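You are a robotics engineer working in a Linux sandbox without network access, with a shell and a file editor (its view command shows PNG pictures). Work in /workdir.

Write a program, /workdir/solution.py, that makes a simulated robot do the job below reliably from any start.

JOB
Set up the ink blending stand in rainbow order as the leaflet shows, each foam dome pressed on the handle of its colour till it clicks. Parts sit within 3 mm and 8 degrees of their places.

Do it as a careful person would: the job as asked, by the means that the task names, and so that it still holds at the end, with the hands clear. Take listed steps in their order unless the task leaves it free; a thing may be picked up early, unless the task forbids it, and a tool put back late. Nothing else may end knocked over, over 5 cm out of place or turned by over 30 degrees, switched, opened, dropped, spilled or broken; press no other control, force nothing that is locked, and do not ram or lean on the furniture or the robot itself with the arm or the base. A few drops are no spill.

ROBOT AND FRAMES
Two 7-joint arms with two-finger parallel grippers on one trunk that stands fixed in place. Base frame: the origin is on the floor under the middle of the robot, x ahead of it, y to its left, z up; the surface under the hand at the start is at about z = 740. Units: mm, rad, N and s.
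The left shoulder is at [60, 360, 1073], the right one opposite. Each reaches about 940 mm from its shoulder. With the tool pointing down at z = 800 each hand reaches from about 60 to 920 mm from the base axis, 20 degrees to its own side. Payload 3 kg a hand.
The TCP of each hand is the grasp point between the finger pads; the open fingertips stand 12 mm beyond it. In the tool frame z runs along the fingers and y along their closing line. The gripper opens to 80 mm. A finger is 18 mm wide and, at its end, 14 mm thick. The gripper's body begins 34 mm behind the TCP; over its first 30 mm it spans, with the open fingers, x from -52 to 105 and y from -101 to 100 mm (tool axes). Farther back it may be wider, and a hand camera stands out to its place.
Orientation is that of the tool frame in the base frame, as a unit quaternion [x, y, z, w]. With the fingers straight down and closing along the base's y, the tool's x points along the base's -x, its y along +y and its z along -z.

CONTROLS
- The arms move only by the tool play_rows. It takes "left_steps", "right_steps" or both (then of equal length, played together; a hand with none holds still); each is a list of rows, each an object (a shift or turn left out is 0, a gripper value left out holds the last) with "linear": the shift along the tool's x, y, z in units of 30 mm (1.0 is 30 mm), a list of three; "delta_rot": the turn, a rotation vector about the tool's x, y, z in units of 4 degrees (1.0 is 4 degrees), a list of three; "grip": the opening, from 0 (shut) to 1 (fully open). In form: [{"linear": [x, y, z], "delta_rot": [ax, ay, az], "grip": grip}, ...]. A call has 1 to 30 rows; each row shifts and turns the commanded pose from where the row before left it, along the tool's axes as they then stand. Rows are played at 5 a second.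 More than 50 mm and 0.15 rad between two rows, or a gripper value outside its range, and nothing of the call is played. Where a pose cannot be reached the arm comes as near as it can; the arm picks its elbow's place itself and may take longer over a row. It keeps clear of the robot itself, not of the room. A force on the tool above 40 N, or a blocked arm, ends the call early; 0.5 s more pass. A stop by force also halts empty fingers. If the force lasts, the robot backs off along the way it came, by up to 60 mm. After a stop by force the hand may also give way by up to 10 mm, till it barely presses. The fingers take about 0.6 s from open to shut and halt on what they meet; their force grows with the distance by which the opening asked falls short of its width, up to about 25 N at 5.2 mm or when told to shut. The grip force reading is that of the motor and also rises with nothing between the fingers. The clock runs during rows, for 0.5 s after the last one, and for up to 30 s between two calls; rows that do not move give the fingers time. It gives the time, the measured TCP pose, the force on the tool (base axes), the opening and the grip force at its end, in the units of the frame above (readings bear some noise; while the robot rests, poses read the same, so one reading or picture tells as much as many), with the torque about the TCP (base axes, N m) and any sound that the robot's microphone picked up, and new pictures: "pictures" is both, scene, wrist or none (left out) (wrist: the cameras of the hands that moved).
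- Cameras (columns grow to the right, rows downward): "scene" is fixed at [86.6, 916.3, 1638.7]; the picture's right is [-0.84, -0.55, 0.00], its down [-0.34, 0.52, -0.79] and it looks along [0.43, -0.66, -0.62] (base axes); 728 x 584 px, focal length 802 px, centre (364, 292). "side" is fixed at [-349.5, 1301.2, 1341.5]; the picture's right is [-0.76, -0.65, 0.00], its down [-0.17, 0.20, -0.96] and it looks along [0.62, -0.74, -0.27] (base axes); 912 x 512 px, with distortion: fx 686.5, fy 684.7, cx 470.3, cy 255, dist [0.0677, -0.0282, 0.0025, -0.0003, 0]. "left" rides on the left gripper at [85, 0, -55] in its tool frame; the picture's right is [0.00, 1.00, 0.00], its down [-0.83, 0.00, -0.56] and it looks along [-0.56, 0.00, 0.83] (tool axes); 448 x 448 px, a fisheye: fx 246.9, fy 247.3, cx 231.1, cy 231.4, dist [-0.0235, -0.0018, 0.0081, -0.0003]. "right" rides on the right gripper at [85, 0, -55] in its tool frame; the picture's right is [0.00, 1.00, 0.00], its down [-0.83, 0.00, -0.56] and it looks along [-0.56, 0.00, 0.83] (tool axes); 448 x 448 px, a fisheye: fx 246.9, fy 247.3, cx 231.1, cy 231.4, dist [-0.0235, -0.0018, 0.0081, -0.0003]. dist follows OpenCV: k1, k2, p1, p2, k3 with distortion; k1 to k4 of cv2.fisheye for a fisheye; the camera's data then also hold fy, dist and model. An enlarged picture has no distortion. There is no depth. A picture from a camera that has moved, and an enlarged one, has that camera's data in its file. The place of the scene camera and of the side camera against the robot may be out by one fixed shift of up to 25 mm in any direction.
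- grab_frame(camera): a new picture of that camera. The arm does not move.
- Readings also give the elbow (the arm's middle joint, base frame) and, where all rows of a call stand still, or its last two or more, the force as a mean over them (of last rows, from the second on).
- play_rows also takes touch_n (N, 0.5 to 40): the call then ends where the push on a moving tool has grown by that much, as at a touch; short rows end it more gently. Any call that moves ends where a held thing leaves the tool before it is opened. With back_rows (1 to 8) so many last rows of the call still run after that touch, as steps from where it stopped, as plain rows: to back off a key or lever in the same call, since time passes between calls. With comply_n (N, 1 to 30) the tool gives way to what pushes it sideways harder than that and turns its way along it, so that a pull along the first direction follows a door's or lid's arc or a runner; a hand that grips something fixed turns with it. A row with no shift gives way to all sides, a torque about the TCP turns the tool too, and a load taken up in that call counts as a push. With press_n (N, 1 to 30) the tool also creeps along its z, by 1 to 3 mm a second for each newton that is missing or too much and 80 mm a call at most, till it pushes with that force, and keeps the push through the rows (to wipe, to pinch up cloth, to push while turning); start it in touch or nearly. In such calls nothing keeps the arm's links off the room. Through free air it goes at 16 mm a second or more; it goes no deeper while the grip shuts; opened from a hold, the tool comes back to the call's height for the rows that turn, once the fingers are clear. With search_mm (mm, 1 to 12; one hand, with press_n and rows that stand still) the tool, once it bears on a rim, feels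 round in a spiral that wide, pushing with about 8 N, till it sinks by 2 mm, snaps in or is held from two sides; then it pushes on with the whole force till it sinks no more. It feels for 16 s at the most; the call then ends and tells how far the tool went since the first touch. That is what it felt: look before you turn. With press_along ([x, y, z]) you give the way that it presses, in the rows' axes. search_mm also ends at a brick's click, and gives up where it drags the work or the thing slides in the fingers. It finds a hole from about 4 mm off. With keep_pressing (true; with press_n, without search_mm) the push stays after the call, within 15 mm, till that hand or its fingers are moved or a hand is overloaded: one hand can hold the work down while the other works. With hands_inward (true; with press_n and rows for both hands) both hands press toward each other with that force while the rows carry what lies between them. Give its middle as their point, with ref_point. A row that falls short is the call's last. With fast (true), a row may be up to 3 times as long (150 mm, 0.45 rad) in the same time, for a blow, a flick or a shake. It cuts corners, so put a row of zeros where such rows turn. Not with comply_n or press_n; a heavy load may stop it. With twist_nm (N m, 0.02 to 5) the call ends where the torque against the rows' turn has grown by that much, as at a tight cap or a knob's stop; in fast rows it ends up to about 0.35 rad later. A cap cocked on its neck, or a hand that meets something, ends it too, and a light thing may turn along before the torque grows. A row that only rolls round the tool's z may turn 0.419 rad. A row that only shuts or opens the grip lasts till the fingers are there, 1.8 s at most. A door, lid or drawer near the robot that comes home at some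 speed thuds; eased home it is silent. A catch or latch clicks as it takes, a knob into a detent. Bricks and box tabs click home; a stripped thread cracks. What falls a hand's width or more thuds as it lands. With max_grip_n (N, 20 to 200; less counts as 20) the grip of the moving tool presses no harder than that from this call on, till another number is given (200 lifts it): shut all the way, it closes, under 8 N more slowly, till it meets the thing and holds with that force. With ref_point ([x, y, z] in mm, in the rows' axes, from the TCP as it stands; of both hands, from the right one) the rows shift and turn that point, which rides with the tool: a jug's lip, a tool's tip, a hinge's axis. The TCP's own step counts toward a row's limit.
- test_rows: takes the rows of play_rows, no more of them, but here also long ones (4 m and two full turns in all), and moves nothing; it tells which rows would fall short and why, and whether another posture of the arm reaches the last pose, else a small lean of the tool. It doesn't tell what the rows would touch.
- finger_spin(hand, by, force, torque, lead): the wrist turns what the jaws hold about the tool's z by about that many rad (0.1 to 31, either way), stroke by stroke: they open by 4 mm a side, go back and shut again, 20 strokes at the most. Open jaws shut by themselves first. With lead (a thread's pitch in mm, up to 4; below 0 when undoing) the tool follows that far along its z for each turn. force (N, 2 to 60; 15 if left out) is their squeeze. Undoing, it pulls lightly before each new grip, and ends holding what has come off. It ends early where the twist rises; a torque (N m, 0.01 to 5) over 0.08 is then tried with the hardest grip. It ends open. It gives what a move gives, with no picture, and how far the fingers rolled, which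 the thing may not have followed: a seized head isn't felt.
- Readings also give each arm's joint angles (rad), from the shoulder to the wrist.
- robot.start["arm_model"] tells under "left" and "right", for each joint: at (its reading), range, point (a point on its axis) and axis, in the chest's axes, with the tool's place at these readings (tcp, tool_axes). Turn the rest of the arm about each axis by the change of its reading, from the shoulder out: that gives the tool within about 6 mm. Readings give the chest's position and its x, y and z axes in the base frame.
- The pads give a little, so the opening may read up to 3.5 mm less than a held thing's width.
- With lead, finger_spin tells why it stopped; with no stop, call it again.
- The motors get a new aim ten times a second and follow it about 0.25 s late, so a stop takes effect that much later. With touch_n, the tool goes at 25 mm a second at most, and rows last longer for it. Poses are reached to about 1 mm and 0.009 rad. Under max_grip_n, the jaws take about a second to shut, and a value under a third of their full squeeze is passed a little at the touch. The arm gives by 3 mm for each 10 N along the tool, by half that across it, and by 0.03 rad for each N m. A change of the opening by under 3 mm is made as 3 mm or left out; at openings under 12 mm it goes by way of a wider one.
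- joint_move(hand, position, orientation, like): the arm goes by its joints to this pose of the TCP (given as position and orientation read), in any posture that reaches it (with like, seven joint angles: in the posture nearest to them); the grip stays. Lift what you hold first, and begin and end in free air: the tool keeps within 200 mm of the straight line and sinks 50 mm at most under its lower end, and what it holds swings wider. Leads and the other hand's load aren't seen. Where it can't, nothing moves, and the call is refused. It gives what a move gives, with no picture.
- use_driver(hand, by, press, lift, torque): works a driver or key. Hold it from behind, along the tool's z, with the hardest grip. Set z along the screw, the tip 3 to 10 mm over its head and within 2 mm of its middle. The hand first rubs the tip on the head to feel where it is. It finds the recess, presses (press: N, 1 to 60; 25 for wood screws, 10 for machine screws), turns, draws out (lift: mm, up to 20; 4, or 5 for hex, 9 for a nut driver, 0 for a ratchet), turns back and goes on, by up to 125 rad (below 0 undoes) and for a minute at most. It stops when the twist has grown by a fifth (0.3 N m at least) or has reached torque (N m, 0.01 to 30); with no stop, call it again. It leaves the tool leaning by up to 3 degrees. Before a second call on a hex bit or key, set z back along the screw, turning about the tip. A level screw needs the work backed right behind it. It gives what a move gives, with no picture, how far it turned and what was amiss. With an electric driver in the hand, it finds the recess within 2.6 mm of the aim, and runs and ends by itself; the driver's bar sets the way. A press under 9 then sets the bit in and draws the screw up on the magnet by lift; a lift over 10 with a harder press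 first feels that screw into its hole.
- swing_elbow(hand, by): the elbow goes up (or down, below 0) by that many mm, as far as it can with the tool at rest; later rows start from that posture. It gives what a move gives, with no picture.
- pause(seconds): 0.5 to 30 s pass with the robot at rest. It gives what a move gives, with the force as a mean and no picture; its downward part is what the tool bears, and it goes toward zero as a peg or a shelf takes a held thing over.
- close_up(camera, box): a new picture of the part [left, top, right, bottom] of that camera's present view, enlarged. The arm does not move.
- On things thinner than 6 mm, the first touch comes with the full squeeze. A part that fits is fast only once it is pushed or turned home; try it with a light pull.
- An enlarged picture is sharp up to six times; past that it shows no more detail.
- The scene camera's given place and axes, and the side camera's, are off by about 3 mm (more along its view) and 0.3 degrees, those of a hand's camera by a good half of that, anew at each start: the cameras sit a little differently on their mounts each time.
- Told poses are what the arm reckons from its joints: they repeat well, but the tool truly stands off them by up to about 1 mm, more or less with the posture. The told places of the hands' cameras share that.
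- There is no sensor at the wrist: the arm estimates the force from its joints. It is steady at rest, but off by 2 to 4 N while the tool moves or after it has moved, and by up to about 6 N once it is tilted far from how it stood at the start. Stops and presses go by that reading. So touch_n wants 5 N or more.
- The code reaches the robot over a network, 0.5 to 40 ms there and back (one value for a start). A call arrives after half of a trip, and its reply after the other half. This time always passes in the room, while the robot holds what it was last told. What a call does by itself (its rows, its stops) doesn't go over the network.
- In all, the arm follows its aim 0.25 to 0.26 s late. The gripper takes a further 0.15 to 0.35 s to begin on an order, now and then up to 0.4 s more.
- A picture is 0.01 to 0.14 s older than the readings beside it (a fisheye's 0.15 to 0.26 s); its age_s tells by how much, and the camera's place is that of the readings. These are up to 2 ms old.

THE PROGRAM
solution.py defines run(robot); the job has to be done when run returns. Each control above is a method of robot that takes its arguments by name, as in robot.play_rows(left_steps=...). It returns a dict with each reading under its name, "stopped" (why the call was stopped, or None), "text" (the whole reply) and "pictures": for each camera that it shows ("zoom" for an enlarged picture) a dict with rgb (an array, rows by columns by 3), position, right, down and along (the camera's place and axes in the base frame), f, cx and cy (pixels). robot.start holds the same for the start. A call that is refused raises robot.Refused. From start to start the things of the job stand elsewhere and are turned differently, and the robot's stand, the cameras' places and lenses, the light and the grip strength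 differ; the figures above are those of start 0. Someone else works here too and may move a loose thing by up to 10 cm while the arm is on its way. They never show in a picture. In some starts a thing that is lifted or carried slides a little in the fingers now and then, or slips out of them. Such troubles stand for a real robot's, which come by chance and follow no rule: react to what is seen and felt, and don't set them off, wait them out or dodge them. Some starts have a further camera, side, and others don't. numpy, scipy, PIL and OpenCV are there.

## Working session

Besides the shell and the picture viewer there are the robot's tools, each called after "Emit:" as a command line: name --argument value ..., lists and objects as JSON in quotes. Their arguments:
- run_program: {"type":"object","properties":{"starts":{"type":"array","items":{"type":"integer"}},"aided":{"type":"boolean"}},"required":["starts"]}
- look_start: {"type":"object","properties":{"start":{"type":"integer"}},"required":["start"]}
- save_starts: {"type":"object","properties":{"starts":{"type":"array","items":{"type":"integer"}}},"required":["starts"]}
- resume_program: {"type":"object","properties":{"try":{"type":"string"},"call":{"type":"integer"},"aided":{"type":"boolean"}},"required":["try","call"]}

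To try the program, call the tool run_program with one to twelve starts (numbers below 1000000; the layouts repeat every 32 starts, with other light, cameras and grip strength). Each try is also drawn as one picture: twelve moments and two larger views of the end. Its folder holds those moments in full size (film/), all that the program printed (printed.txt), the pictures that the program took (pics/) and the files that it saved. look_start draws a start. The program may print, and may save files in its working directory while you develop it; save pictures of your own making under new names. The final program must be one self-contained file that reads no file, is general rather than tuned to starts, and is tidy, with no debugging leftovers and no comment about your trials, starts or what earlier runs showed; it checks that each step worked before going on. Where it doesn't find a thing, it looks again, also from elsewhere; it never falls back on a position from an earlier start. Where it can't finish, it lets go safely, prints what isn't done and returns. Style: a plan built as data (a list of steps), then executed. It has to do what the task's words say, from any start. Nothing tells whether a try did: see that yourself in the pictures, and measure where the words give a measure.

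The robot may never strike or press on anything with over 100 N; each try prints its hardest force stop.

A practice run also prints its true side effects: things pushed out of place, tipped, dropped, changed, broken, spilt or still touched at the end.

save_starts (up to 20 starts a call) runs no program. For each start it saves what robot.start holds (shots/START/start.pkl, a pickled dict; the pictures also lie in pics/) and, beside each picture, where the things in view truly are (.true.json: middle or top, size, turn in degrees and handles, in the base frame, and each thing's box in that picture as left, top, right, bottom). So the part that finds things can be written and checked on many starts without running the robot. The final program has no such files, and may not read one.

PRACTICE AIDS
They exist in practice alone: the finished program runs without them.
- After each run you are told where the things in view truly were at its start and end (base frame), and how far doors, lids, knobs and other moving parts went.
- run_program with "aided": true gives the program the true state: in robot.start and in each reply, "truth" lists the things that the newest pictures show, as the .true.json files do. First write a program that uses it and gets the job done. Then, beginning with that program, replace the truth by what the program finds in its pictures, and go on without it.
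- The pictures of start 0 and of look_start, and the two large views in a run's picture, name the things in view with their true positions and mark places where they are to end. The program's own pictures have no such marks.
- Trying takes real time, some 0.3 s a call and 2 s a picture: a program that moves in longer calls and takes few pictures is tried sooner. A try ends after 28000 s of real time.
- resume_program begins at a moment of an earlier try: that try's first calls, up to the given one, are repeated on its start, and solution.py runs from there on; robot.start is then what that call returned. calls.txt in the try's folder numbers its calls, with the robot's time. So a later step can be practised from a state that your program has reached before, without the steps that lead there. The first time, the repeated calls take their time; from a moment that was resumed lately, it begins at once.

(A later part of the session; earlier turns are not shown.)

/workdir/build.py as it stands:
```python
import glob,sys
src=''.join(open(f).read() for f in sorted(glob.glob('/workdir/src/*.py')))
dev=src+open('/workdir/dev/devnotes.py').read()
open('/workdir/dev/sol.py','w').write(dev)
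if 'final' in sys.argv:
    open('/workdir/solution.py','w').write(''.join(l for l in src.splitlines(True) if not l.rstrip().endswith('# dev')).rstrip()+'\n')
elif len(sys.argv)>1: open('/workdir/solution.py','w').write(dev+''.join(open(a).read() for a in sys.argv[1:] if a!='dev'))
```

```bash
cd /workdir && sed -i 's/Grip(((10, 31.7),), 4, 22/Grip(((10, 31.7),), 6, 22/' src/50_grasps.py && grep -n '"dome": Grip' src/50_grasps.py && python3 build.py dev && (python3 dev/v1.py 1 & python3 dev/v1.py 11; wait)
```

```text
28:    "dome": Grip(((10, 31.7),), 6, 22, 24, ((0, 0), (0, -10), (0, 10)), 90, 2.5, 20, 4, 8, 5),
11 57s 20 moves ir(0):r c15 t37 sta | hp(0):l c8 t42 sta | db(0):l c8 t23 sta LEFT ['purple dome']
1 65s 22 moves ib(0):r c11 t48 sta | ho(0):l c5 t0 sta | hp(0):l c12 t48 sta | dp(0):r c14 t29 sta LEFT []
```

```bash
cd /workdir && ls && wc -l src/*.py && cat src/60_job.py
```

```text
build.py
dev
old
pics
runs
shots
solution.py
src
start0
  114 src/00_head.py
  157 src/10_shapes.py
  291 src/20_vision.py
  249 src/30_world.py
  141 src/40_arm.py
  187 src/50_grasps.py
  499 src/60_job.py
 1638 total

# ---------------------------------------------------------------- the job

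# Where the hands stop to look over the table: x, y of the left, y of the right, z, outward lean in degrees.
SWEEP = ((470, 350, -250, 1030, 0), (600, 350, -250, 1030, 0), (720, 350, -250, 1000, 18),
         (720, 50, -540, 1000, 18), (600, 50, -540, 1030, 0), (470, 50, -540, 1030, 0))
HIGH, LOW = 90.0, 30.0                              # heights over a grasp from which the part is looked at
NUDGES = (0.0, -1.1, 1.1, -2.0, 2.0)                # where to aim in turn along the tool's x, which sight tells least well


@dataclass
class Load:
    """A part in an arm's fingers, with the tool's pose in its frame and where it was taken."""
    arm: Arm
    part: Part
    hold: np.ndarray
    taken: np.ndarray

    @property
    def pose(self):
        return self.arm.pose @ np.linalg.inv(self.hold)

    def lumps(self):
        return replace(self.part, pose=self.pose).lumps(1.06)


class Job:
    def __init__(self, robot):
        self.robot, self.readings = robot, dict(robot.start)
        self.arms = [Arm(robot, side, self.readings) for side in ("left", "right")]
        self.world = World()
        self.load = None
        self.last_arm = self.arms[0]

    # ------------------------------------------------------------ getting about

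    def route(self, arm, target):
        """Waypoints to a pose: up, in from the leaflet and the wall, across, out again and down."""
        here = arm.pose
        if alike(at_height(here, 0), at_height(target, 0), 30, 20):
            level = max(here[2, 3], target[2, 3])
            return [at_height(here, level), at_height(target, level), target]
        ends = [at_height(pose, max(pose[2, 3], CRUISE)) for pose in (here, target)]
        return [ends[0], *[self.inside(arm, end) for end in ends], ends[1], target]

    def inside(self, arm, pose):
        """The nearest pose in which the hand hangs straight down and is free to turn."""
        x, y, z = pose[:3, 3]
        foot = arm.shoulder * [1, 1, 0]
        span = np.array([min(x, self.world.leaflet[0, 3] - 110), max(y, self.world.right_wall + 150), 0]) - foot
        return frame(foot + span * min(1, 760 / np.linalg.norm(span)) + Z * z, attitude(np.zeros(3), arm.yaw(pose)))

    def travel(self, arm, target, opening=None):
        self.make_way_for(arm)
        self.last_arm = arm
        arm.go(*self.route(arm, target), opening=opening)

    def make_way_for(self, arm):
        for other in self.arms:
            if other is not arm and not alike(other.pose, other.rest, 10, 10):
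                other.go(*self.route(other, other.rest), opening=80)

    def first_in_reach(self, options):
        """The best option that the arm can really get to, or None."""
        failed = []
        for option in options:
            if len(failed) < 14 and not any(f.arm is option.arm and alike(f.pose, option.pose, 4, 9) for f in failed):
                self.make_way_for(option.arm)
                if option.arm.can_follow(self.route(option.arm, option.pose)):
                    return option
                note("    out of reach:", describe(option))  # dev
                failed.append(option)
        return None

    # ------------------------------------------------------------ looking

    def sweep(self, wanted=(), shift=0.0):
        """Pictures of the whole table, with enlarged ones of what might be the wanted parts."""
        views = []
        for x, left, right, z, lean in SWEEP:
            goals = [frame((x - shift, y + shift, z), attitude(-Y * lean * DEG, 0)) for y in (left, right)]
            count = max(len(arm.line(arm.pose, goal)) for arm, goal in zip(self.arms, goals))
            steps = {arm.side + "_steps": rows_between([arm.pose] + arm.line(arm.pose, goal, count=count)) + STILL
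                     for arm, goal in zip(self.arms, goals)}
            reply = self.robot.play_rows(pictures="wrist", **steps)
            self.readings.update(reply)
            for arm in self.arms:
                arm.last_view = arm.view(reply["pictures"][arm.side])
                views.append((arm, arm.last_view))
                views += [(arm, arm.look_closely(point, 70)) for point in self.strange_patches(arm.last_view, wanted)]
        return views

    def strange_patches(self, view, wanted):
        """Places of the nearest patches in the wanted colours that nothing known accounts for."""
        if not wanted:
            return []
        known = [lump for part in self.world.others() for lump in part.lumps(1.3)]
        mask = np.max([view.mask(part.colour) for part in wanted], 0) * view.clear_of(known)
        _, _, stats, centres = cv2.connectedComponentsWithStats(cv2.dilate(np.uint8(mask > 0.5), np.ones((5, 5))))
        rays = [view.ray(centre) for centre, area in zip(centres[1:], stats[1:, 4]) if 90 < area < 5000]
        points = [view.eye + ray * (TABLE + 20 - view.eye[2]) / ray[2] for ray in rays if ray[2] < -0.55]
        points = [point for point in points if not self.world.behind_leaflet(point)]
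        return sorted(points, key=lambda point: np.linalg.norm(point - view.eye))[:2]

    def find_stand(self):
        """Look all over the table for the stand."""
        for shift in (40, -25):
            self.park()
            if self.world.find_stand([view for _, view in self.sweep(shift=shift)]):
                return
        raise Setback("the stand is not to be seen")

    def hunt(self, part):
        """Look for a lost part: around where it last was, and then all over the table."""
        if part.last_place is not None:
            arm = min(self.arms, key=lambda arm: np.linalg.norm(part.last_place - arm.shoulder))
            self.travel(arm, self.inside(arm, frame((*part.last_place[:2], 990), DOWN)), 80)
            view = arm.look()
            views = [view] + [arm.look_closely(point, 70) for point in self.strange_patches(view, [part])]
            self.world.find_parts([part], views, upset=True)
        for shift in (0, 40):
            if part.pose is None:
                self.park()
                wanted = [p for p in self.world.parts if p.pose is None]
                self.world.find_parts(wanted, [view for _, view in self.sweep(wanted, shift)], upset=True)
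        if part.pose is None:
            raise Setback(f"the {part} is not to be seen")
        note("    hunted", part, r1(part.pose[:3, 3]), "tilt", r1(tilt_of(part.pose) / DEG), r1(part.dbg[1][:3], 2))  # dev

    def refit(self, part, view, pose, lumps=()):
        """Fit a part near a pose in one view; returns the pose and its support."""
        middle = carry(pose, part.shape.middle)
        view = self.world.clear_view(view, middle, part, lumps)
        found, support = best_fit(part.shape, part.colour, part.leanings(pose), view, FINE, Z)
        if support < 0.85:
            start = search(part.shape, part.colour, [pose], middle, 14, [view])
            found, support = best_fit(part.shape, part.colour, [found, *part.leanings(start)], view, (5, 4) + FINE, Z)
        return part.respun(found, pose), support

    def observe(self, arm, part):
        """Take the part's pose from an enlarged picture and tell so; if it is not there, search for it."""
        view = arm.look_closely(part.middle, 55)
        pose, support = self.refit(part, view, part.pose)
        note("    seen", part, r1(pose[:3, 3]), "tilt", r1(tilt_of(pose) / DEG), "sup", r1(support, 2), "moved", r1(apart(pose, part.pose)))  # dev
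        if support < 0.65:
            part.last_place = part.middle
            self.world.find_parts([part], [view, arm.look()], upset=True)
            if part.pose is None:
                self.hunt(part)
            return False
        part.pose = pointed(pose, Z) if tilt_of(pose) < (7 if part.kind == "dome" else 3) * DEG else pose
        if np.linalg.norm(part.middle - self.world.seat(part)[:3, 3]) < 45 and self.check_stand(view):
            part.done = self.world.is_seated(part)
        return True

    def check_around(self, view, part):
        """Find the loose things near a part again if the view does not show them where they were."""
        for other in self.world.loose_near(part.middle, 240, part):
            if view.sees(other.middle) and not view.shows(other.colour, other.middle):
                last = other.pose
                self.world.find_parts([other], [view], upset=True)
                note("    neighbour", other, r1(last[:3, 3]), "->", None if other.pose is None else r1(other.pose[:3, 3]))  # dev
                other.pose = last if other.pose is None else other.pose

    def check_stand(self, view):
        """Fit the stand between the parts; tell whether it is about where it was."""
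        cover = [lump for part in self.world.others() for lump in part.lumps(1.1)
                 if np.linalg.norm(part.middle - self.world.stand[:3, 3]) < 330]
        before = self.world.stand  # dev
        found = self.world.fit_stand([view.hiding(cover + (self.load.lumps() if self.load else []))], self.world.stand)
        if not found or apart(before, self.world.stand) > 2.5: note("    stand", r1(self.world.dbg[0][:3, 3] - before[:3, 3]), "sup", r1(self.world.dbg[1], 2))  # dev
        return found

    def check_hold(self, view=None):
        """See how the held part sits in the fingers; foam is narrowed to their opening."""
        arm, part = self.load.arm, self.load.part
        view = (view or arm.look_closely(carry(self.load.pose, part.shape.middle), 50)).of_held()
        grip, before = GRIPS[part.kind], np.linalg.inv(self.load.hold)
        tool = view.tool @ np.diag([1, min((arm.width + 0.7) / grip.width, 1) if grip.squeeze else 1, 1, 1])
        likely = self.load.pose[:3, 2]
        pose, support = best_fit(part.shape, part.colour, part.leanings(tool @ before), view, FINE, likely)
        if support < 0.85:
            starts = [tool @ frame(Z * slide, turn(Y * pitch * DEG)) @ before
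                      for slide, pitch in product((0, 7), (0, -15, 15, -35, 35))]
            pose, support = best_fit(part.shape, part.colour, starts, view, (8, 6, 4) + FINE, likely)
        inside = np.linalg.inv(tool) @ pose
        note("    hold", r1(inside[:3, 3]), "axis", r1(inside[:2, 2] / DEG), "was", r1(before[:3, 3]), "sup", r1(support, 2), "w", arm.width)  # dev
        if support < 0.55 or arm.width < 8:
            if arm.width < 8 or grip.squeeze and not view.shows(part.colour, carry(view.tool, Z * 4)):
                part.last_place, self.load = arm.pose[:3, 3], None
                raise Setback(f"the {part} has left the fingers")
            raise Setback(f"the {part} is not in the fingers as it should be")
        self.load.hold = np.linalg.inv(part.respun(inside, before))

    def check_seat(self, view):
        """Fit what the held part goes into or onto."""
        part = self.load.part
        if part.kind != "dome":
            if not self.check_stand(view):
                raise Setback("the stand cannot be made out")
            return
        handle = self.world.part("handle", part.colour)
        pose, support = self.refit(handle, view, handle.pose, self.load.lumps())
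        note("    handle", r1(carry(np.linalg.inv(self.world.seat(handle)) @ pose, [[0, 0, 0], [0, 0, 62]])), "sup", r1(support, 2))  # dev
        if support < 0.6 or not alike(pose, handle.pose, 8, 10):
            handle.done = False
            raise Setback(f"the {handle} is not as it was left")
        handle.pose = pose

    def check_part(self, part, view):
        """Tell from an enlarged picture whether a part sits in its seat."""
        part.pose, support = self.refit(part, view, self.world.seat(part))
        part.done = support > 0.65 and self.world.is_seated(part)
        note("    result", part, part.done, r1((np.linalg.inv(self.world.seat(part)) @ part.pose)[:3, 3]), "tilt", r1(tilt_of(part.pose) / DEG), "sup", r1(support, 2))  # dev

    # ------------------------------------------------------------ handling

    def planner(self, part, lumps=()):
        return Planner(self.world, self.arms, part, lumps)

    def choose_grasp(self, part, direct):
        option = self.first_in_reach(self.planner(part).grasps(direct))
        if option is None:
            raise NoWay(f"there is no way to take the {part}")
        note("    grasp", describe(option))  # dev
        return option

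    def approach(self, part, direct):
        """Bring the open hand just over the part, looking at it from high up and from near.

        Returns the grasp, or None if the part turns out to sit in its seat.
        """
        option, height = self.choose_grasp(part, direct), HIGH
        for _ in range(8):
            arm, aimed, before = option.arm, option.pose, part.pose
            self.travel(arm, shifted(aimed, Z * height), option.opening)
            if height == HIGH:
                self.check_around(arm.look(), part)
            seen = self.observe(arm, part)
            if part.done:
                return None
            if height == LOW:
                steady = seen and alike(before, part.pose, 6, 10)
                grasp = steady and self.planner(part).follow(option, part.pose @ np.linalg.inv(before))
                if grasp:
                    return grasp
                arm.go(shifted(arm.pose, Z * (HIGH - LOW)))
            option = self.choose_grasp(part, direct)
            height = LOW if seen and option.arm is arm and alike(option.pose, aimed, 30, 29) else HIGH
        raise Setback(f"the {part} cannot be made out well")

    def pick(self, part, grasp):
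        """Take the part that the open hand stands over, and lift it."""
        arm = grasp.arm
        part.misses.append(grasp.pose)
        arm.settle(shifted(grasp.pose, Z * (LOW - 6)))
        if arm.feel(grasp.pose) > 2.5:
            raise Setback(f"the fingers met something on their way to the {part}")
        arm.grip(GRIPS[part.kind].squeeze)
        note("    shut", arm.width, self.readings[arm.side + "_grasp_force"], "at", r1(arm.pose[:3, 3] - grasp.pose[:3, 3]))  # dev
        if arm.width < 12:
            arm.grip(grasp.opening)
            raise Setback(f"the fingers missed the {part}")
        self.load = Load(arm, part, np.linalg.inv(part.pose) @ arm.pose, arm.pose)
        part.pose, part.clicked = None, False
        arm.go(*[shifted(arm.pose, Z * up) for up in (5, 12, 22, 40)], at_height(arm.pose, CRUISE))
        self.check_hold()
        part.misses.pop()

    def choose_place(self, ways, arm, part, hold):
        """The best pose for the tool out of those that a method of the planner gives, or None."""
        costs, poses = ways(self.planner(part), arm, hold)
        costs = costs + effort(arm, poses)
        option = self.first_in_reach([Option(costs[k], arm, poses[k]) for k in np.argsort(costs)])
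        note("    place", ways.__name__, option and describe(option))  # dev
        return option and option.pose

    def let_go(self):
        arm, part = self.load.arm, self.load.part
        part.pose, self.load = self.load.pose, None
        arm.grip(max(arm.width, GRIPS[part.kind].width) + 8)
        arm.go(*[shifted(arm.pose, Z * up) for up in (5, 12, 24, 44)])

    def put_down(self, pose):
        """Set the held part down where this pose of the tool brings it."""
        arm, part, goal = self.load.arm, self.load.part, pose @ np.linalg.inv(self.load.hold)
        self.travel(arm, shifted(pose, Z * 30))
        self.check_hold()
        corrected = goal @ self.load.hold
        if not alike(corrected, pose, 12, 15):
            raise Setback(f"the {part} has slid in the fingers")
        arm.go(shifted(corrected, Z * 12), stride=10)
        arm.feel(shifted(corrected, -Z * 0.5), stride=2.5)
        self.let_go()
        part.pose = shifted(part.pose, Z * (TABLE - np.concatenate(part.lumps())[:, 2].min()))

    def line_up(self):
        """Hover over the seat till one picture shows the held part and its seat lined up; returns the tool's goal."""
        load, arm, part = self.load, self.load.arm, self.load.part
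        hover = GRIPS[part.kind].rim + 24
        for attempt in range(5):
            pose = self.choose_place(Planner.seatings, arm, part, load.hold)
            if pose is None:
                break
            seat = self.world.seat(part)
            pose = shifted(pose, Z * (seat - pose @ np.linalg.inv(load.hold))[2, 3])
            if attempt and alike(shifted(pose, Z * hover), arm.pose, 3, 2.5):
                return pose
            self.travel(arm, shifted(pose, Z * hover))
            view = arm.look_closely(seat[:3, 3] + Z * hover / 2, 62)
            self.check_hold(view)
            self.check_seat(view)
        raise Setback(f"the {part} cannot be lined up with its seat")

    def insert(self, pose):
        """Bring the held part into its seat, let go once it is caught there, and see how it sits."""
        arm, part, grip = self.load.arm, self.load.part, GRIPS[self.load.part.kind]
        self.travel(arm, at_height(pose, CRUISE))
        view = arm.look()
        if not self.check_stand(view):
            self.find_stand()
        self.check_around(view, replace(part, pose=self.world.seat(part)))
        arm.clicked = False
        for nudge in NUDGES:
            pose = self.line_up()
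            pose = shifted(pose, unit(pose[:3, 0] * [1, 1, 0]) * nudge)
            arm.settle(shifted(pose, Z * (grip.rim + 3)))
            short = arm.feel(shifted(pose, -Z * 0.5), stride=grip.rim / 6) - 0.5
            note("    down nudge", nudge, r1(arm.pose[:3, 3] - pose[:3, 3]), "F", self.readings[arm.side + "_wrist_force"], "click", arm.clicked, "w", arm.width)  # dev
            if short < grip.caught or arm.clicked:
                break
            arm.go(shifted(arm.pose, Z * 24), stride=8)
        else:
            raise Setback(f"the {part} does not go into its seat")
        self.let_go()
        part.clicked = arm.clicked
        view = arm.look_closely(part.middle, 62)
        self.check_stand(view)
        self.check_part(part, view)

    def deliver(self, direct):
        """Bring the held part to its seat or, if that cannot be, to a better place."""
        load = self.load
        ways = [(Planner.standings, self.put_down), (Planner.layings, self.put_down)]
        for rated, act in [(Planner.seatings, self.insert)] * direct + ways:
            pose = self.choose_place(rated, load.arm, load.part, load.hold)
            if pose is not None:
                return act(pose)
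        raise Setback(f"there is no place for the {load.part} as it is held")

    def move(self, part, direct):
        """Take a part one move on: to its seat if `direct` and that can be done, else to a free spot."""
        note(part, "" if direct else "ASIDE", "t", self.readings["time"], "real", round(_time.time() - T0))  # dev
        if part.pose is None:
            self.hunt(part)
        grasp = self.approach(part, direct)
        if grasp:
            self.pick(part, grasp)
            self.deliver(grasp.direct)

    def clear_around(self, point, part):
        """Move aside the nearest loose part that can be taken."""
        for other in self.world.loose_near(point, 150, part):
            if self.planner(other).grasps(False):
                return self.move(other, False)
        return None

    def rise(self):
        for arm in self.arms:
            if arm.pose[2, 3] < CRUISE - 5:
                arm.go(shifted(arm.pose, Z * 12), at_height(arm.pose, CRUISE))

    def recover(self, setback):
        """After a setback: raise the hands, and set down what is still held."""
        for attempt in range(5):
            print(f"Setback: {setback}")
            try:
                self.rise()
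                if self.load and attempt < 3:
                    self.check_hold()
                    self.deliver(False)
                elif self.load:
                    self.travel(self.load.arm, shifted(self.load.taken, Z * 30))
                    self.load.arm.feel(self.load.taken)
                    self.let_go()
                return
            except Setback as further:
                setback = further

    # ------------------------------------------------------------ steps

    def survey(self):
        """Calibrate the hands' cameras and find the room, the stand and the parts."""
        shots = self.sweep()
        for arm in self.arms:
            own = [view for taker, view in shots if taker is arm]
            arm.white = table_white([view.picture for view in own])
            arm.offset = camera_offset([View(v.picture, v.tool, v.opening, np.zeros(3), arm.white) for v in own])
        views = [View(view.picture, view.tool, view.opening, arm.offset, arm.white) for arm, view in shots]
        self.world.find_room(views)
        if not self.world.find_stand(views):
            self.find_stand()
        self.world.find_parts(self.world.parts, views)

    def seat(self, kind, colour):
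        """Bring a part into its seat, moving aside what is in the way."""
        part = self.world.part(kind, colour)
        for _ in range(5):
            if part.done or kind == "dome" and not self.world.part("handle", colour).done:
                return
            try:
                if not self.planner(part).seat_is_free():
                    self.clear_around(self.world.seat(part)[:3, 3], part)
                try:
                    self.move(part, True)
                except NoWay:
                    self.clear_around(part.middle, part)
            except Setback as setback:
                self.recover(setback)

    def keep_in_reach(self, kind, colour):
        """Move a part aside if it could hardly be taken once the handles stand in the stand."""
        part = self.world.part(kind, colour)
        if part.pose is not None and not part.done and apart(part.pose, self.world.stand) < 330:
            handles = [replace(handle, pose=self.world.seat(handle)) for handle in self.world.parts
                       if handle.kind == "handle" and (kind == "dome" or handle is not part)]
            later = self.planner(part, [lump for handle in handles for lump in handle.lumps()]).grasps(False)
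            now = self.planner(part).grasps(False)
            if now and (not later or later[0].cost > now[0].cost + 5):
                self.move(part, False)

    def press(self, colour):
        """Press a dome that sits on its stud with the shut fingers, harder each time, till it clicks."""
        dome = self.world.part("dome", colour)
        if not dome.done or dome.clicked:
            return
        hold = frame(Z * (23 + 12), DOWN)
        for arm in sorted(self.arms, key=lambda arm: arm is not self.last_arm):
            pose = self.choose_place(Planner.seatings, arm, dome, hold)
            if pose is not None:
                break
        else:
            raise Setback(f"there is no way to press the {dome}")
        self.travel(arm, shifted(pose, Z * 24))
        arm.grip(0)
        arm.go(shifted(pose, Z * 7))
        arm.clicked = False
        for force in (15, 23, 30, 30):
            arm.play(STILL * 2, press_n=force)
            note("    pressed", force, r1(arm.pose[:3, 3] - pose[:3, 3]), self.readings[arm.side + "_wrist_force"], arm.clicked)  # dev
            if arm.clicked:
                break
        arm.go(shifted(pose, Z * 30), stride=10)
        note("    lifted", r1(arm.pose[:3, 3] - pose[:3, 3]))  # dev
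        dome.clicked = arm.clicked
        if not dome.clicked:
            raise Setback(f"the {dome} has not clicked")

    def inspect(self):
        """Look from above at all that should be in the stand by now."""
        arm = self.last_arm
        self.travel(arm, self.inside(arm, frame((*self.world.stand[:2, 3], 990), DOWN) @ frame(-CAMERA * X)), 80)
        if not self.check_stand(arm.look()):
            self.find_stand()
            return
        for x, colour in zip(COLUMNS, RAINBOW):
            view = arm.look_closely(carry(self.world.stand, [x, 10, 55]), 75)
            ink, handle, dome = (self.world.part(kind, colour) for kind in SEATS)
            for part in (ink, dome if dome.done else handle):
                if part.done:
                    self.check_part(part, view)

    def park(self):
        for arm in self.arms:
            if not alike(arm.pose, arm.rest, 10, 10):
                arm.go(*self.route(arm, arm.rest), opening=None if self.load and self.load.arm is arm else 80)


def build_plan():
    """The leaflet's steps in their order; a step that finds its work done passes, so repeats only mend."""
    inks = [("seat", "ink", colour) for colour in RAINBOW]
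    handles = [("seat", "handle", colour) for colour in RAINBOW]
    domes = [step for colour in RAINBOW for step in (("seat", "dome", colour), ("press", colour))]
    room = [("keep_in_reach", kind, colour) for kind in ("dome", "handle") for colour in RAINBOW]
    return ([("survey",)] + inks * 2 + room + handles * 2 + domes * 2
            + [("inspect",)] + (inks + handles + domes) * 2 + [("park",)])


def run(robot):
    job = Job(robot)
    for step, *arguments in build_plan():
        try:
            getattr(job, step)(*arguments)
        except Setback as setback:
            job.recover(setback)
        if job.world.stand is None:
            break
    left = [str(part) for part in job.world.parts if not part.done or part.kind == "dome" and not part.clicked]
    print("Not done: " + ", ".join(left) if left else "All parts are in their places.")
```

```bash
cd /workdir && cat src/00_head.py src/40_arm.py src/50_grasps.py
```

```text
"""Set up the ink blending stand: inks into the pockets, handles into the holes, domes onto the handles.

Lengths are in mm, angles in rad, and a pose is a 4 x 4 matrix in the base frame.
"""
from copy import copy
from dataclasses import dataclass, field, replace
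from functools import cached_property
from itertools import product

import cv2
import numpy as np
from scipy.spatial.transform import Rotation

TABLE = 740.0
RAINBOW = ("red", "orange", "yellow", "green", "blue", "purple")
X, Y, Z = np.eye(3)
DOWN = np.diag([-1.0, 1.0, -1.0])
DEG = np.pi / 180


class Setback(Exception):
    """An attempt did not work out; the step is to be tried again from what is seen then."""


class NoWay(Setback):
    """The hand cannot get at a part."""


# ---------------------------------------------------------------- geometry

def unit(v):
    return v / (np.linalg.norm(v, axis=-1, keepdims=True) + 1e-12)


def turn(vector):
    return Rotation.from_rotvec(vector).as_matrix()


def turn_between(first, second):
    """Rotation vector, in base axes, that takes one orientation to another."""
    return Rotation.from_matrix(second[:3, :3] @ first[:3, :3].T).as_rotvec()


def swing(a, b):
    """Rotation vector of the least turn that takes direction a to direction b."""
    axis = np.cross(a, b)
    size = np.linalg.norm(axis)
    return (axis / size if size > 1e-9 else X) * np.arctan2(size, np.dot(a, b))


def wrap(angle):
    return (angle + np.pi) % (2 * np.pi) - np.pi


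def frame(place=(0, 0, 0), axes=np.eye(3)):
    pose = np.eye(4)
    pose[:3, :3], pose[:3, 3] = axes, place
    return pose


def shifted(pose, by):
    return frame(pose[:3, 3] + by, pose[:3, :3])


def at_height(pose, z):
    return shifted(pose, Z * (z - pose[2, 3]))


def carry(pose, points):
    return np.asarray(points, float) @ pose[:3, :3].T + pose[:3, 3]


def tilt_of(pose):
    return np.arccos(np.clip(pose[2, 2], -1, 1))


def apart(first, second):
    return np.linalg.norm(first[:3, 3] - second[:3, 3])


def alike(first, second, distance, degrees):
    return apart(first, second) < distance and np.linalg.norm(turn_between(first, second)) < degrees * DEG


def pointed(pose, axis):
    """The pose swung about its origin till its z points along an axis."""
    return frame(pose[:3, 3], turn(swing(pose[:3, 2], axis)) @ pose[:3, :3])


def leant(pose, pivot, lean):
    """The pose turned about a point of its own by a rotation vector in its own axes."""
    return pose @ frame(pivot, turn(lean)) @ frame(-pivot)


def around(count, offset=0.0):
    """Level directions, evenly spread."""
    return turn(np.outer((np.arange(count) + offset) * 2 * np.pi / count, Z)) @ X


def grid(*axes):
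    return np.stack(np.meshgrid(*axes, indexing="ij"), -1).astype(float)


def box_skin(low, high, spacing):
    """Points on the surface of a box."""
    points = grid(*[np.linspace(a, b, int(np.ceil((b - a) / spacing)) + 1) for a, b in zip(low, high)])
    points = points.reshape(-1, 3)
    return points[(np.isclose(points, low) | np.isclose(points, high)).any(1)]


def box_depth(points, low, high):
    """How deep points lie in a box; below 0 outside."""
    return np.minimum(points - low, high - points).min(-1)


# ---------------------------------------------------------------- the arms

CRUISE = 915.0
SINKING = 18.0      # mm a row on the way down to the things, slow enough for a force stop to be gentle
CAMERA = np.array([85.0, 0, -55])
STILL = [{"linear": [0, 0, 0]}] * 2


def attitude(lean, yaw):
    """Axes of a tool that hangs down, is turned by `yaw` and then leant by a rotation vector."""
    return turn(lean) @ turn(Z * yaw) @ DOWN


def rows_between(poses):
    steps = [np.linalg.inv(first) @ second for first, second in zip(poses, poses[1:])]
    return [{"linear": (step[:3, 3] / 30).tolist(),
             "delta_rot": (Rotation.from_matrix(step[:3, :3]).as_rotvec() / (4 * DEG)).tolist()} for step in steps]


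class Arm:
    """One arm with its gripper and camera; `readings` is shared by both arms."""

    def __init__(self, robot, side, readings):
        self.robot, self.side, self.readings = robot, side, readings
        self.sign = 1 if side == "left" else -1
        self.shoulder = np.array([60, self.sign * 360, 1073])
        self.rest = frame((400, self.sign * 480, 1030), DOWN)
        self.offset, self.white = np.zeros(3), np.ones(3)
        self.last_view = None
        self.clicked = False

    @property
    def pose(self):
        return frame(self.readings[self.side + "_position"],
                     Rotation.from_quat(self.readings[self.side + "_orientation"]).as_matrix())

    @property
    def width(self):
        return self.readings[self.side + "_width"]

    def wrist(self, poses):
        """Where the forearm ends for these tool poses."""
        along = poses[..., :3, 2]
        flange = poses[..., :3, 3] - 207 * along
        return flange + 88 * unit(np.cross(np.cross(along, self.shoulder - flange), along))

    def bend(self, poses):
        """About how far the tool is bent down from the line of the forearm."""
        span = self.wrist(poses) - self.shoulder
        length, outward = np.linalg.norm(span, axis=-1), unit(span * [1, 1, 0])
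        at_wrist = np.arccos(np.clip((393 ** 2 + length ** 2 - 327 ** 2) / (2 * 393 * length), -1, 1))
        forearm = at_wrist + 12 * DEG - np.arcsin(span[..., 2] / length)
        return np.arctan2(-poses[..., 2, 2], (poses[..., :3, 2] * outward).sum(-1)) - forearm

    def bearing(self, place):
        return np.arctan2(place[..., 1] - self.shoulder[1], place[..., 0] - self.shoulder[0])

    def roll(self, poses):
        """The turn of the last joint from the middle of its range."""
        x, z = poses[..., :3, 0], poses[..., :3, 2]
        level = x + (z - Z) * (x[..., 2] / (1 - z[..., 2]))[..., None]
        return wrap(np.arctan2(-level[..., 1], -level[..., 0]) - self.bearing(poses[..., :3, 3]) + self.sign * 45 * DEG)

    def yaw(self, pose):
        return self.roll(pose) + self.bearing(pose[:3, 3]) - self.sign * 45 * DEG

    def line(self, start, end, stride=45.0, angle=0.13, count=1):
        """Poses from one pose to another, turning the way that the last joint can go."""
        leans = [swing(-Z, pose[:3, 2]) for pose in (start, end)]
        yaws = [self.yaw(pose) for pose in (start, end)]
        turning = np.linalg.norm(leans[1] - leans[0]) + abs(yaws[1] - yaws[0])
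        count = max(count, int(np.ceil(max(apart(start, end) / stride, turning / angle))))
        return [frame(start[:3, 3] + t * (end[:3, 3] - start[:3, 3]),
                      attitude(leans[0] + t * (leans[1] - leans[0]), yaws[0] + t * (yaws[1] - yaws[0])))
                for t in np.arange(1, count + 1) / count]

    def path(self, waypoints, stride, angle=0.13, sinking=SINKING):
        poses = [self.pose]
        for waypoint in waypoints:
            sinks = waypoint[2, 3] < min(poses[-1][2, 3], CRUISE) - 3
            poses += self.line(poses[-1], waypoint, min(stride, sinking) if sinks else stride, angle)
        return poses

    def can_follow(self, waypoints):
        rows = rows_between(self.path(waypoints, 400, 0.6, 400))
        return "every row is in reach" in self.robot.test_rows(**{self.side + "_steps": rows})

    def play(self, rows, **options):
        """Play any number of rows; returns why they were stopped, if they were."""
        for first in range(0, len(rows), 30):
            reply = self.robot.play_rows(**{self.side + "_steps": rows[first:first + 30]}, **options)
            self.readings.update(reply)
            self.clicked |= any(sound in str(reply.get("heard")) for sound in ("snap", "click"))
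            note_reply(self, reply)  # dev
            if reply["stopped"]:
                return reply["stopped"]
        return None

    def go(self, *waypoints, opening=None, stride=45.0):
        rows = rows_between(self.path(waypoints, stride)) + STILL
        if opening is not None:
            rows[0]["grip"] = opening / 80
        stopped = self.play(rows)
        if stopped or apart(self.pose, waypoints[-1]) > 8:
            raise Setback(f"the {self.side} arm did not get there: {stopped or 'out of reach'}")

    def settle(self, target):
        """Go to a pose and take out what is left over sideways."""
        for _ in range(4):
            self.go(target, stride=15)
            if np.linalg.norm((self.pose - target)[:2, 3]) < 0.35:
                return

    def feel(self, target, stride=3.0):
        """Go slowly till the target or a touch; returns how far above the target the hand ended."""
        self.play(rows_between(self.path([target], stride)), touch_n=7)
        return self.pose[2, 3] - target[2, 3]

    def grip(self, opening):
        """Open or shut; foam that gives way can end the call early, so it is repeated."""
        for _ in range(3):
            if not self.play([{"grip": opening / 80}]):
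                return

    def view(self, picture):
        return View(picture, self.pose, self.width, self.offset, self.white)

    def look(self):
        self.last_view = self.view(self.robot.grab_frame(camera=self.side)["pictures"][self.side])
        return self.last_view

    def look_closely(self, point, radius):
        """An enlarged picture of a ball around a point."""
        lens = self.last_view
        point = carry(lens.tool @ np.linalg.inv(self.pose), point)
        half = min(lens.focal[0] * np.arctan2(radius, np.linalg.norm(point - lens.eye)), 150)
        middle = np.clip(lens.project(point), half, len(lens.rgb) - half)
        box = [round(float(edge)) for edge in (*(middle - half), *(middle + half))]
        return self.view(self.robot.close_up(camera=self.side, box=box)["pictures"]["zoom"])


# ---------------------------------------------------------------- choosing grasps and places

@dataclass(frozen=True)
class Grip:
    """How one kind of part is taken; heights count from the part's base, and angles are in degrees."""
    bands: tuple        # (height, width) of the places for the pads; all but the first serve on a lying part only
    play: float         # how far the middle of the pads may be off a band
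    squeeze: float      # the opening asked for while the part is held
    turns: int          # the number of ways round in which it may be held
    skews: tuple        # (about its axis, across it): how the jaws may be askew when nothing else will do
    side: int           # its tilt when it lies on its side
    seat_tips: float    # height of the fingertips when it is taken to its seat
    seat_pitch: int     # how far the tool may then be pitched against the part
    seat_drop: float    # how far above its seat the fingers may be held up
    rim: float          # how far above its seat it first meets it
    caught: float       # how far above its seat it is so well in that it may be let go

    @property
    def width(self):
        return self.bands[0][1]


GRIPS = {
    "ink": Grip(((12, 36),), 15, 0, 4, tuple(product((0, -10, 10, -20, 20), repeat=2)), 90, 14.5, 20, 5.5, 8, 5.2),
    "handle": Grip(((56.3, 31.6), (32, 19), (14, 19.8)), 7, 0, 36, tuple(product([0], (0, -11, 11, -22, 22))),
                   83, 48, 20, 4, 20, 12),
    "dome": Grip(((10, 31.7),), 6, 22, 24, ((0, 0), (0, -10), (0, 10)), 90, 2.5, 20, 4, 8, 5),
}
GAP = 6.0
HAND = np.concatenate([box_skin(low, high, 12) for low, high in (
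    ((-22, -102, -100), (22, 102, -34)), ((-53, -13, -83), (-29, 13, -44)), ((20, -14, -100), (112, 14, -68)),
    ((73, -14, -68), (96, 14, -47)), ((-46, -90, -150), (46, 90, -108)), ((-50, -50, -270), (50, 50, -150)))])
FINGER_SKIN = np.concatenate([box_skin(low, high, 5) for low, high in (
    ((-9, 0, -6), (9, 14, 12)), ((-10, 5, -14), (10, 20, -6)), ((-11, 8, -34), (11, 26, -14)))])
FOREARM = 65 * unit(box_skin((-1, -1, -1), (1, 1, 0), 0.4))


@dataclass
class Option:
    """A pose for one arm's tool, to take a part or to put it somewhere."""
    cost: float
    arm: Arm
    pose: np.ndarray
    opening: float = 0.0
    direct: bool = False


def spins(kind):
    count = GRIPS[kind].turns
    return np.array([frame(axes=turn(Z * 2 * np.pi * k / count)) for k in range(count)])


def carry_all(poses, points):
    return points @ poses[:, :3, :3].swapaxes(1, 2) + poses[:, None, :3, 3]


def rate(arm, poses, relief, opening, most_lift, part=None):
    """Lift tool poses clear of the relief; returns the costs and poses of those that will do.

    `part` is the relief of a part that the fingers have to pass on their way down.
    """
    poses = poses[(np.linalg.norm(arm.wrist(poses) - arm.shoulder, axis=1) < 722) & (poses[:, 2, 2] < -0.46)]
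    poses = poses[(abs(arm.roll(poses)) < 160 * DEG) & (arm.bend(poses) > -25 * DEG)]
    fingers = np.vstack([(FINGER_SKIN + Y * opening / 2) * [1, side, 1] for side in (1, -1)])
    poses = poses[relief.overlap(carry_all(poses, fingers[::3]), 1.5) < most_lift]
    wrist = arm.wrist(poses)
    forearm = [(wrist + unit(arm.shoulder - wrist) * along)[:, None] + FOREARM for along in (0, 80, 160)]
    points = np.concatenate([carry_all(poses, np.vstack([HAND, fingers])), *forearm], 1)
    tight, fair, ample = (np.maximum(relief.overlap(points, margin) + 1.5, 0) for margin in (1.5, 4.5, 9))
    lift = np.where(fair <= most_lift, fair, tight)
    stretch = np.linalg.norm(wrist + np.outer(lift, Z) - arm.shoulder, axis=1)
    good = (lift <= most_lift) & (stretch < 718)
    if part is not None:
        good &= part.overlap(points, 1.5) <= lift
    poses[:, 2, 3] += lift
    sight = carry_all(poses, np.linspace(0.25, 0.9, 12)[:, None] * CAMERA) + Z * np.linspace(0, 25, 12)[:, None]
    costs = (1.2 * np.arccos(np.clip(-poses[:, 2, 2], -1, 1)) + 0.25 * lift + 4.0 * (fair > lift) + (ample > lift + 1)
             + 1.5 * (relief.overlap(sight, 4.5) > 0) + np.maximum(stretch - 695, 0) ** 2 / 120
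             + 4 * np.maximum(abs(arm.roll(poses)) - 130 * DEG, 0) + 4 * np.maximum(10 * DEG - arm.bend(poses), 0))
    return costs[good], poses[good]


def effort(arm, poses):
    """A small cost for turning the hand away from how it stands."""
    turning = np.abs(arm.roll(poses) - arm.roll(arm.pose)) + np.linalg.norm(poses[:, :3, 2] - arm.pose[:3, 2], axis=1)
    return 0.1 * turning + 0.8 * np.minimum(turning / (12 * DEG), 1)


class Planner:
    """Finds ways to take one part and to put it in its seat or, failing that, on a free spot.

    A hold is the tool's pose in the frame of the part.
    """

    def __init__(self, world, arms, part, lumps=()):
        self.world, self.arms, self.part, self.grip = world, arms, part, GRIPS[part.kind]
        self.relief = Relief(world.solids(but=part) + list(lumps))

    def places(self, arm, hold, targets, drop):
        """Costs and tool poses for putting the part, held this way, on the targets."""
        poses = (np.reshape(targets, (-1, 1, 4, 4)) @ spins(self.part.kind) @ hold).reshape(-1, 4, 4)
        return rate(arm, poses, self.relief, self.grip.width + 8, drop)

    def seatings(self, arm, hold):
        return self.places(arm, hold, [self.world.seat(self.part)], self.grip.seat_drop)

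    def standings(self, arm, hold):
        return self.places(arm, hold, self.spots[0], 4 if self.part.kind == "handle" else 12)

    def layings(self, arm, hold):
        return self.places(arm, hold, self.spots[1], 8)

    def seat_is_free(self):
        """Whether the part can be brought into its seat at all."""
        taken = self.world.loose_near(self.world.seat(self.part)[:3, 3], 34, self.part)
        return not taken and any(len(self.seatings(arm, hold)[0])
                                 for (hold, *_), arm in product(self.seating_holds(), self.arms))

    @cached_property
    def spots(self):
        """Poses on bare table from which the part is easier to take on: upright ones and ones on its side."""
        places = AREA[::6, ::6].reshape(-1, 3)
        bare = cv2.erode(self.world.bare.astype(np.uint8), np.ones((19, 19)))[::6, ::6].ravel() > 0
        places = places[bare & (places[:, 0] > 345) & (places[:, 1] < 430)]
        room = sum(self.relief.overlap(places[:, None], margin) < 1 for margin in (30, 48, 66, 90))
        seat = self.world.seat(self.part)
        last = min(self.arms, key=lambda arm: np.linalg.norm(seat[:3, 3] - arm.shoulder))
        far = np.linalg.norm((places - last.shoulder)[:, :2], axis=1) > 740
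        cost = np.linalg.norm(places - seat[:3, 3], axis=1) / 250 - room + 99 * (far | (room < 1))
        upright, lying = [], []
        while len(upright) < 4 and cost.min() < 50:
            spot = places[cost.argmin()]
            cost = cost + 1.5 * (np.linalg.norm(places - spot, axis=1) < 120) + 99 * (cost == cost.min())
            upright.append(frame(spot, seat[:3, :3]))
            for yaw in (150, 180, 210):
                axes = turn(Z * (last.bearing(spot) + yaw * DEG)) @ turn(Y * self.grip.side * DEG)
                middle = axes @ self.part.shape.middle * [1, 1, 0]
                lying.append(frame(spot - middle - Z * (self.part.shape.skin @ axes[2]).min(), axes))
        return upright, lying

    def seating_holds(self):
        """Holds as (hold, opening, most lift, cost)."""
        grip = self.grip
        for pitch in np.arange(-grip.seat_pitch, grip.seat_pitch + 1, 10) * DEG:
            height = grip.seat_tips + 12 * np.cos(pitch) + 9 * abs(np.sin(pitch))
            yield frame(Z * height, turn(Y * pitch) @ DOWN), grip.width + 2 * GAP, 1.5, 4.5 * abs(pitch)

    def moving_holds(self, goal, skews):
        """Holds for bringing the part to the tilt `goal`; keeping back from the band gains reach."""
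        grip, tilt = self.grip, tilt_of(self.part.pose) / DEG
        pitches = [p for p in range(-180, 180, 6) if max(abs(abs(p) - tilt), abs(abs(p) - goal)) <= 60]
        for (height, width), (skew, roll), pitch, back in product(
                grip.bands if 45 < tilt < 135 else grip.bands[:1], skews, pitches, np.array([0, 0.4, 0.8]) * grip.play):
            axes = Rotation.from_euler("ZXY", (skew, roll, pitch), degrees=True).as_matrix() @ DOWN
            askew = np.hypot(skew, roll)
            yield (frame(Z * height, axes) @ frame(-Z * (3 + back)), width + 2 * GAP + 0.45 * askew,
                   max(grip.play - back, 1.5), 0.2 * back + 0.15 * askew)

    def grasps(self, direct=True):
        """Options for taking the part, the best first; with `direct` false, none that lead to its seat."""
        grip, own, options = self.grip, Relief(self.part.lumps()), []
        ways = [(0, self.seating_holds(), self.seatings)] if direct else []
        for extra, skews in ((0, grip.skews[:1]), (2, grip.skews[1:])):
            ways.append((5 + extra, self.moving_holds(0, skews), self.standings))
            if tilt_of(self.part.pose) > 45 * DEG:
                ways.append((8 + extra, self.moving_holds(grip.side, skews), self.layings))
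        turned = self.part.pose @ spins(self.part.kind)
        for base, holds, onward in ways:
            if min((option.cost for option in options), default=np.inf) < base + 2.5:
                continue
            for (hold, opening, most_lift, extra), arm in product(holds, self.arms):
                costs, poses = rate(arm, turned @ hold, self.relief, opening, most_lift, own)
                if len(costs):
                    costs += base + extra + effort(arm, poses) + onward(arm, hold)[0].min(initial=np.inf)
                    for miss in self.part.misses:
                        costs += 3.0 * (np.linalg.norm(poses[:, :3, :3] - miss[:3, :3], axis=(1, 2)) < 0.5)
                    options += [Option(cost, arm, pose, opening, base == 0)
                                for cost, pose in zip(costs, poses) if cost < np.inf]
        return sorted(options, key=lambda option: option.cost)

    def follow(self, option, moved):
        """The same grasp on the part after its pose was corrected by `moved`, or None if it is blocked now."""
        pose = shifted(option.pose, carry(moved, option.pose[:3, 3]) - option.pose[:3, 3])
        _, poses = rate(option.arm, pose[None], self.relief, option.opening, 3.0, Relief(self.part.lumps()))
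        return replace(option, pose=poses[0]) if len(poses) else None
```

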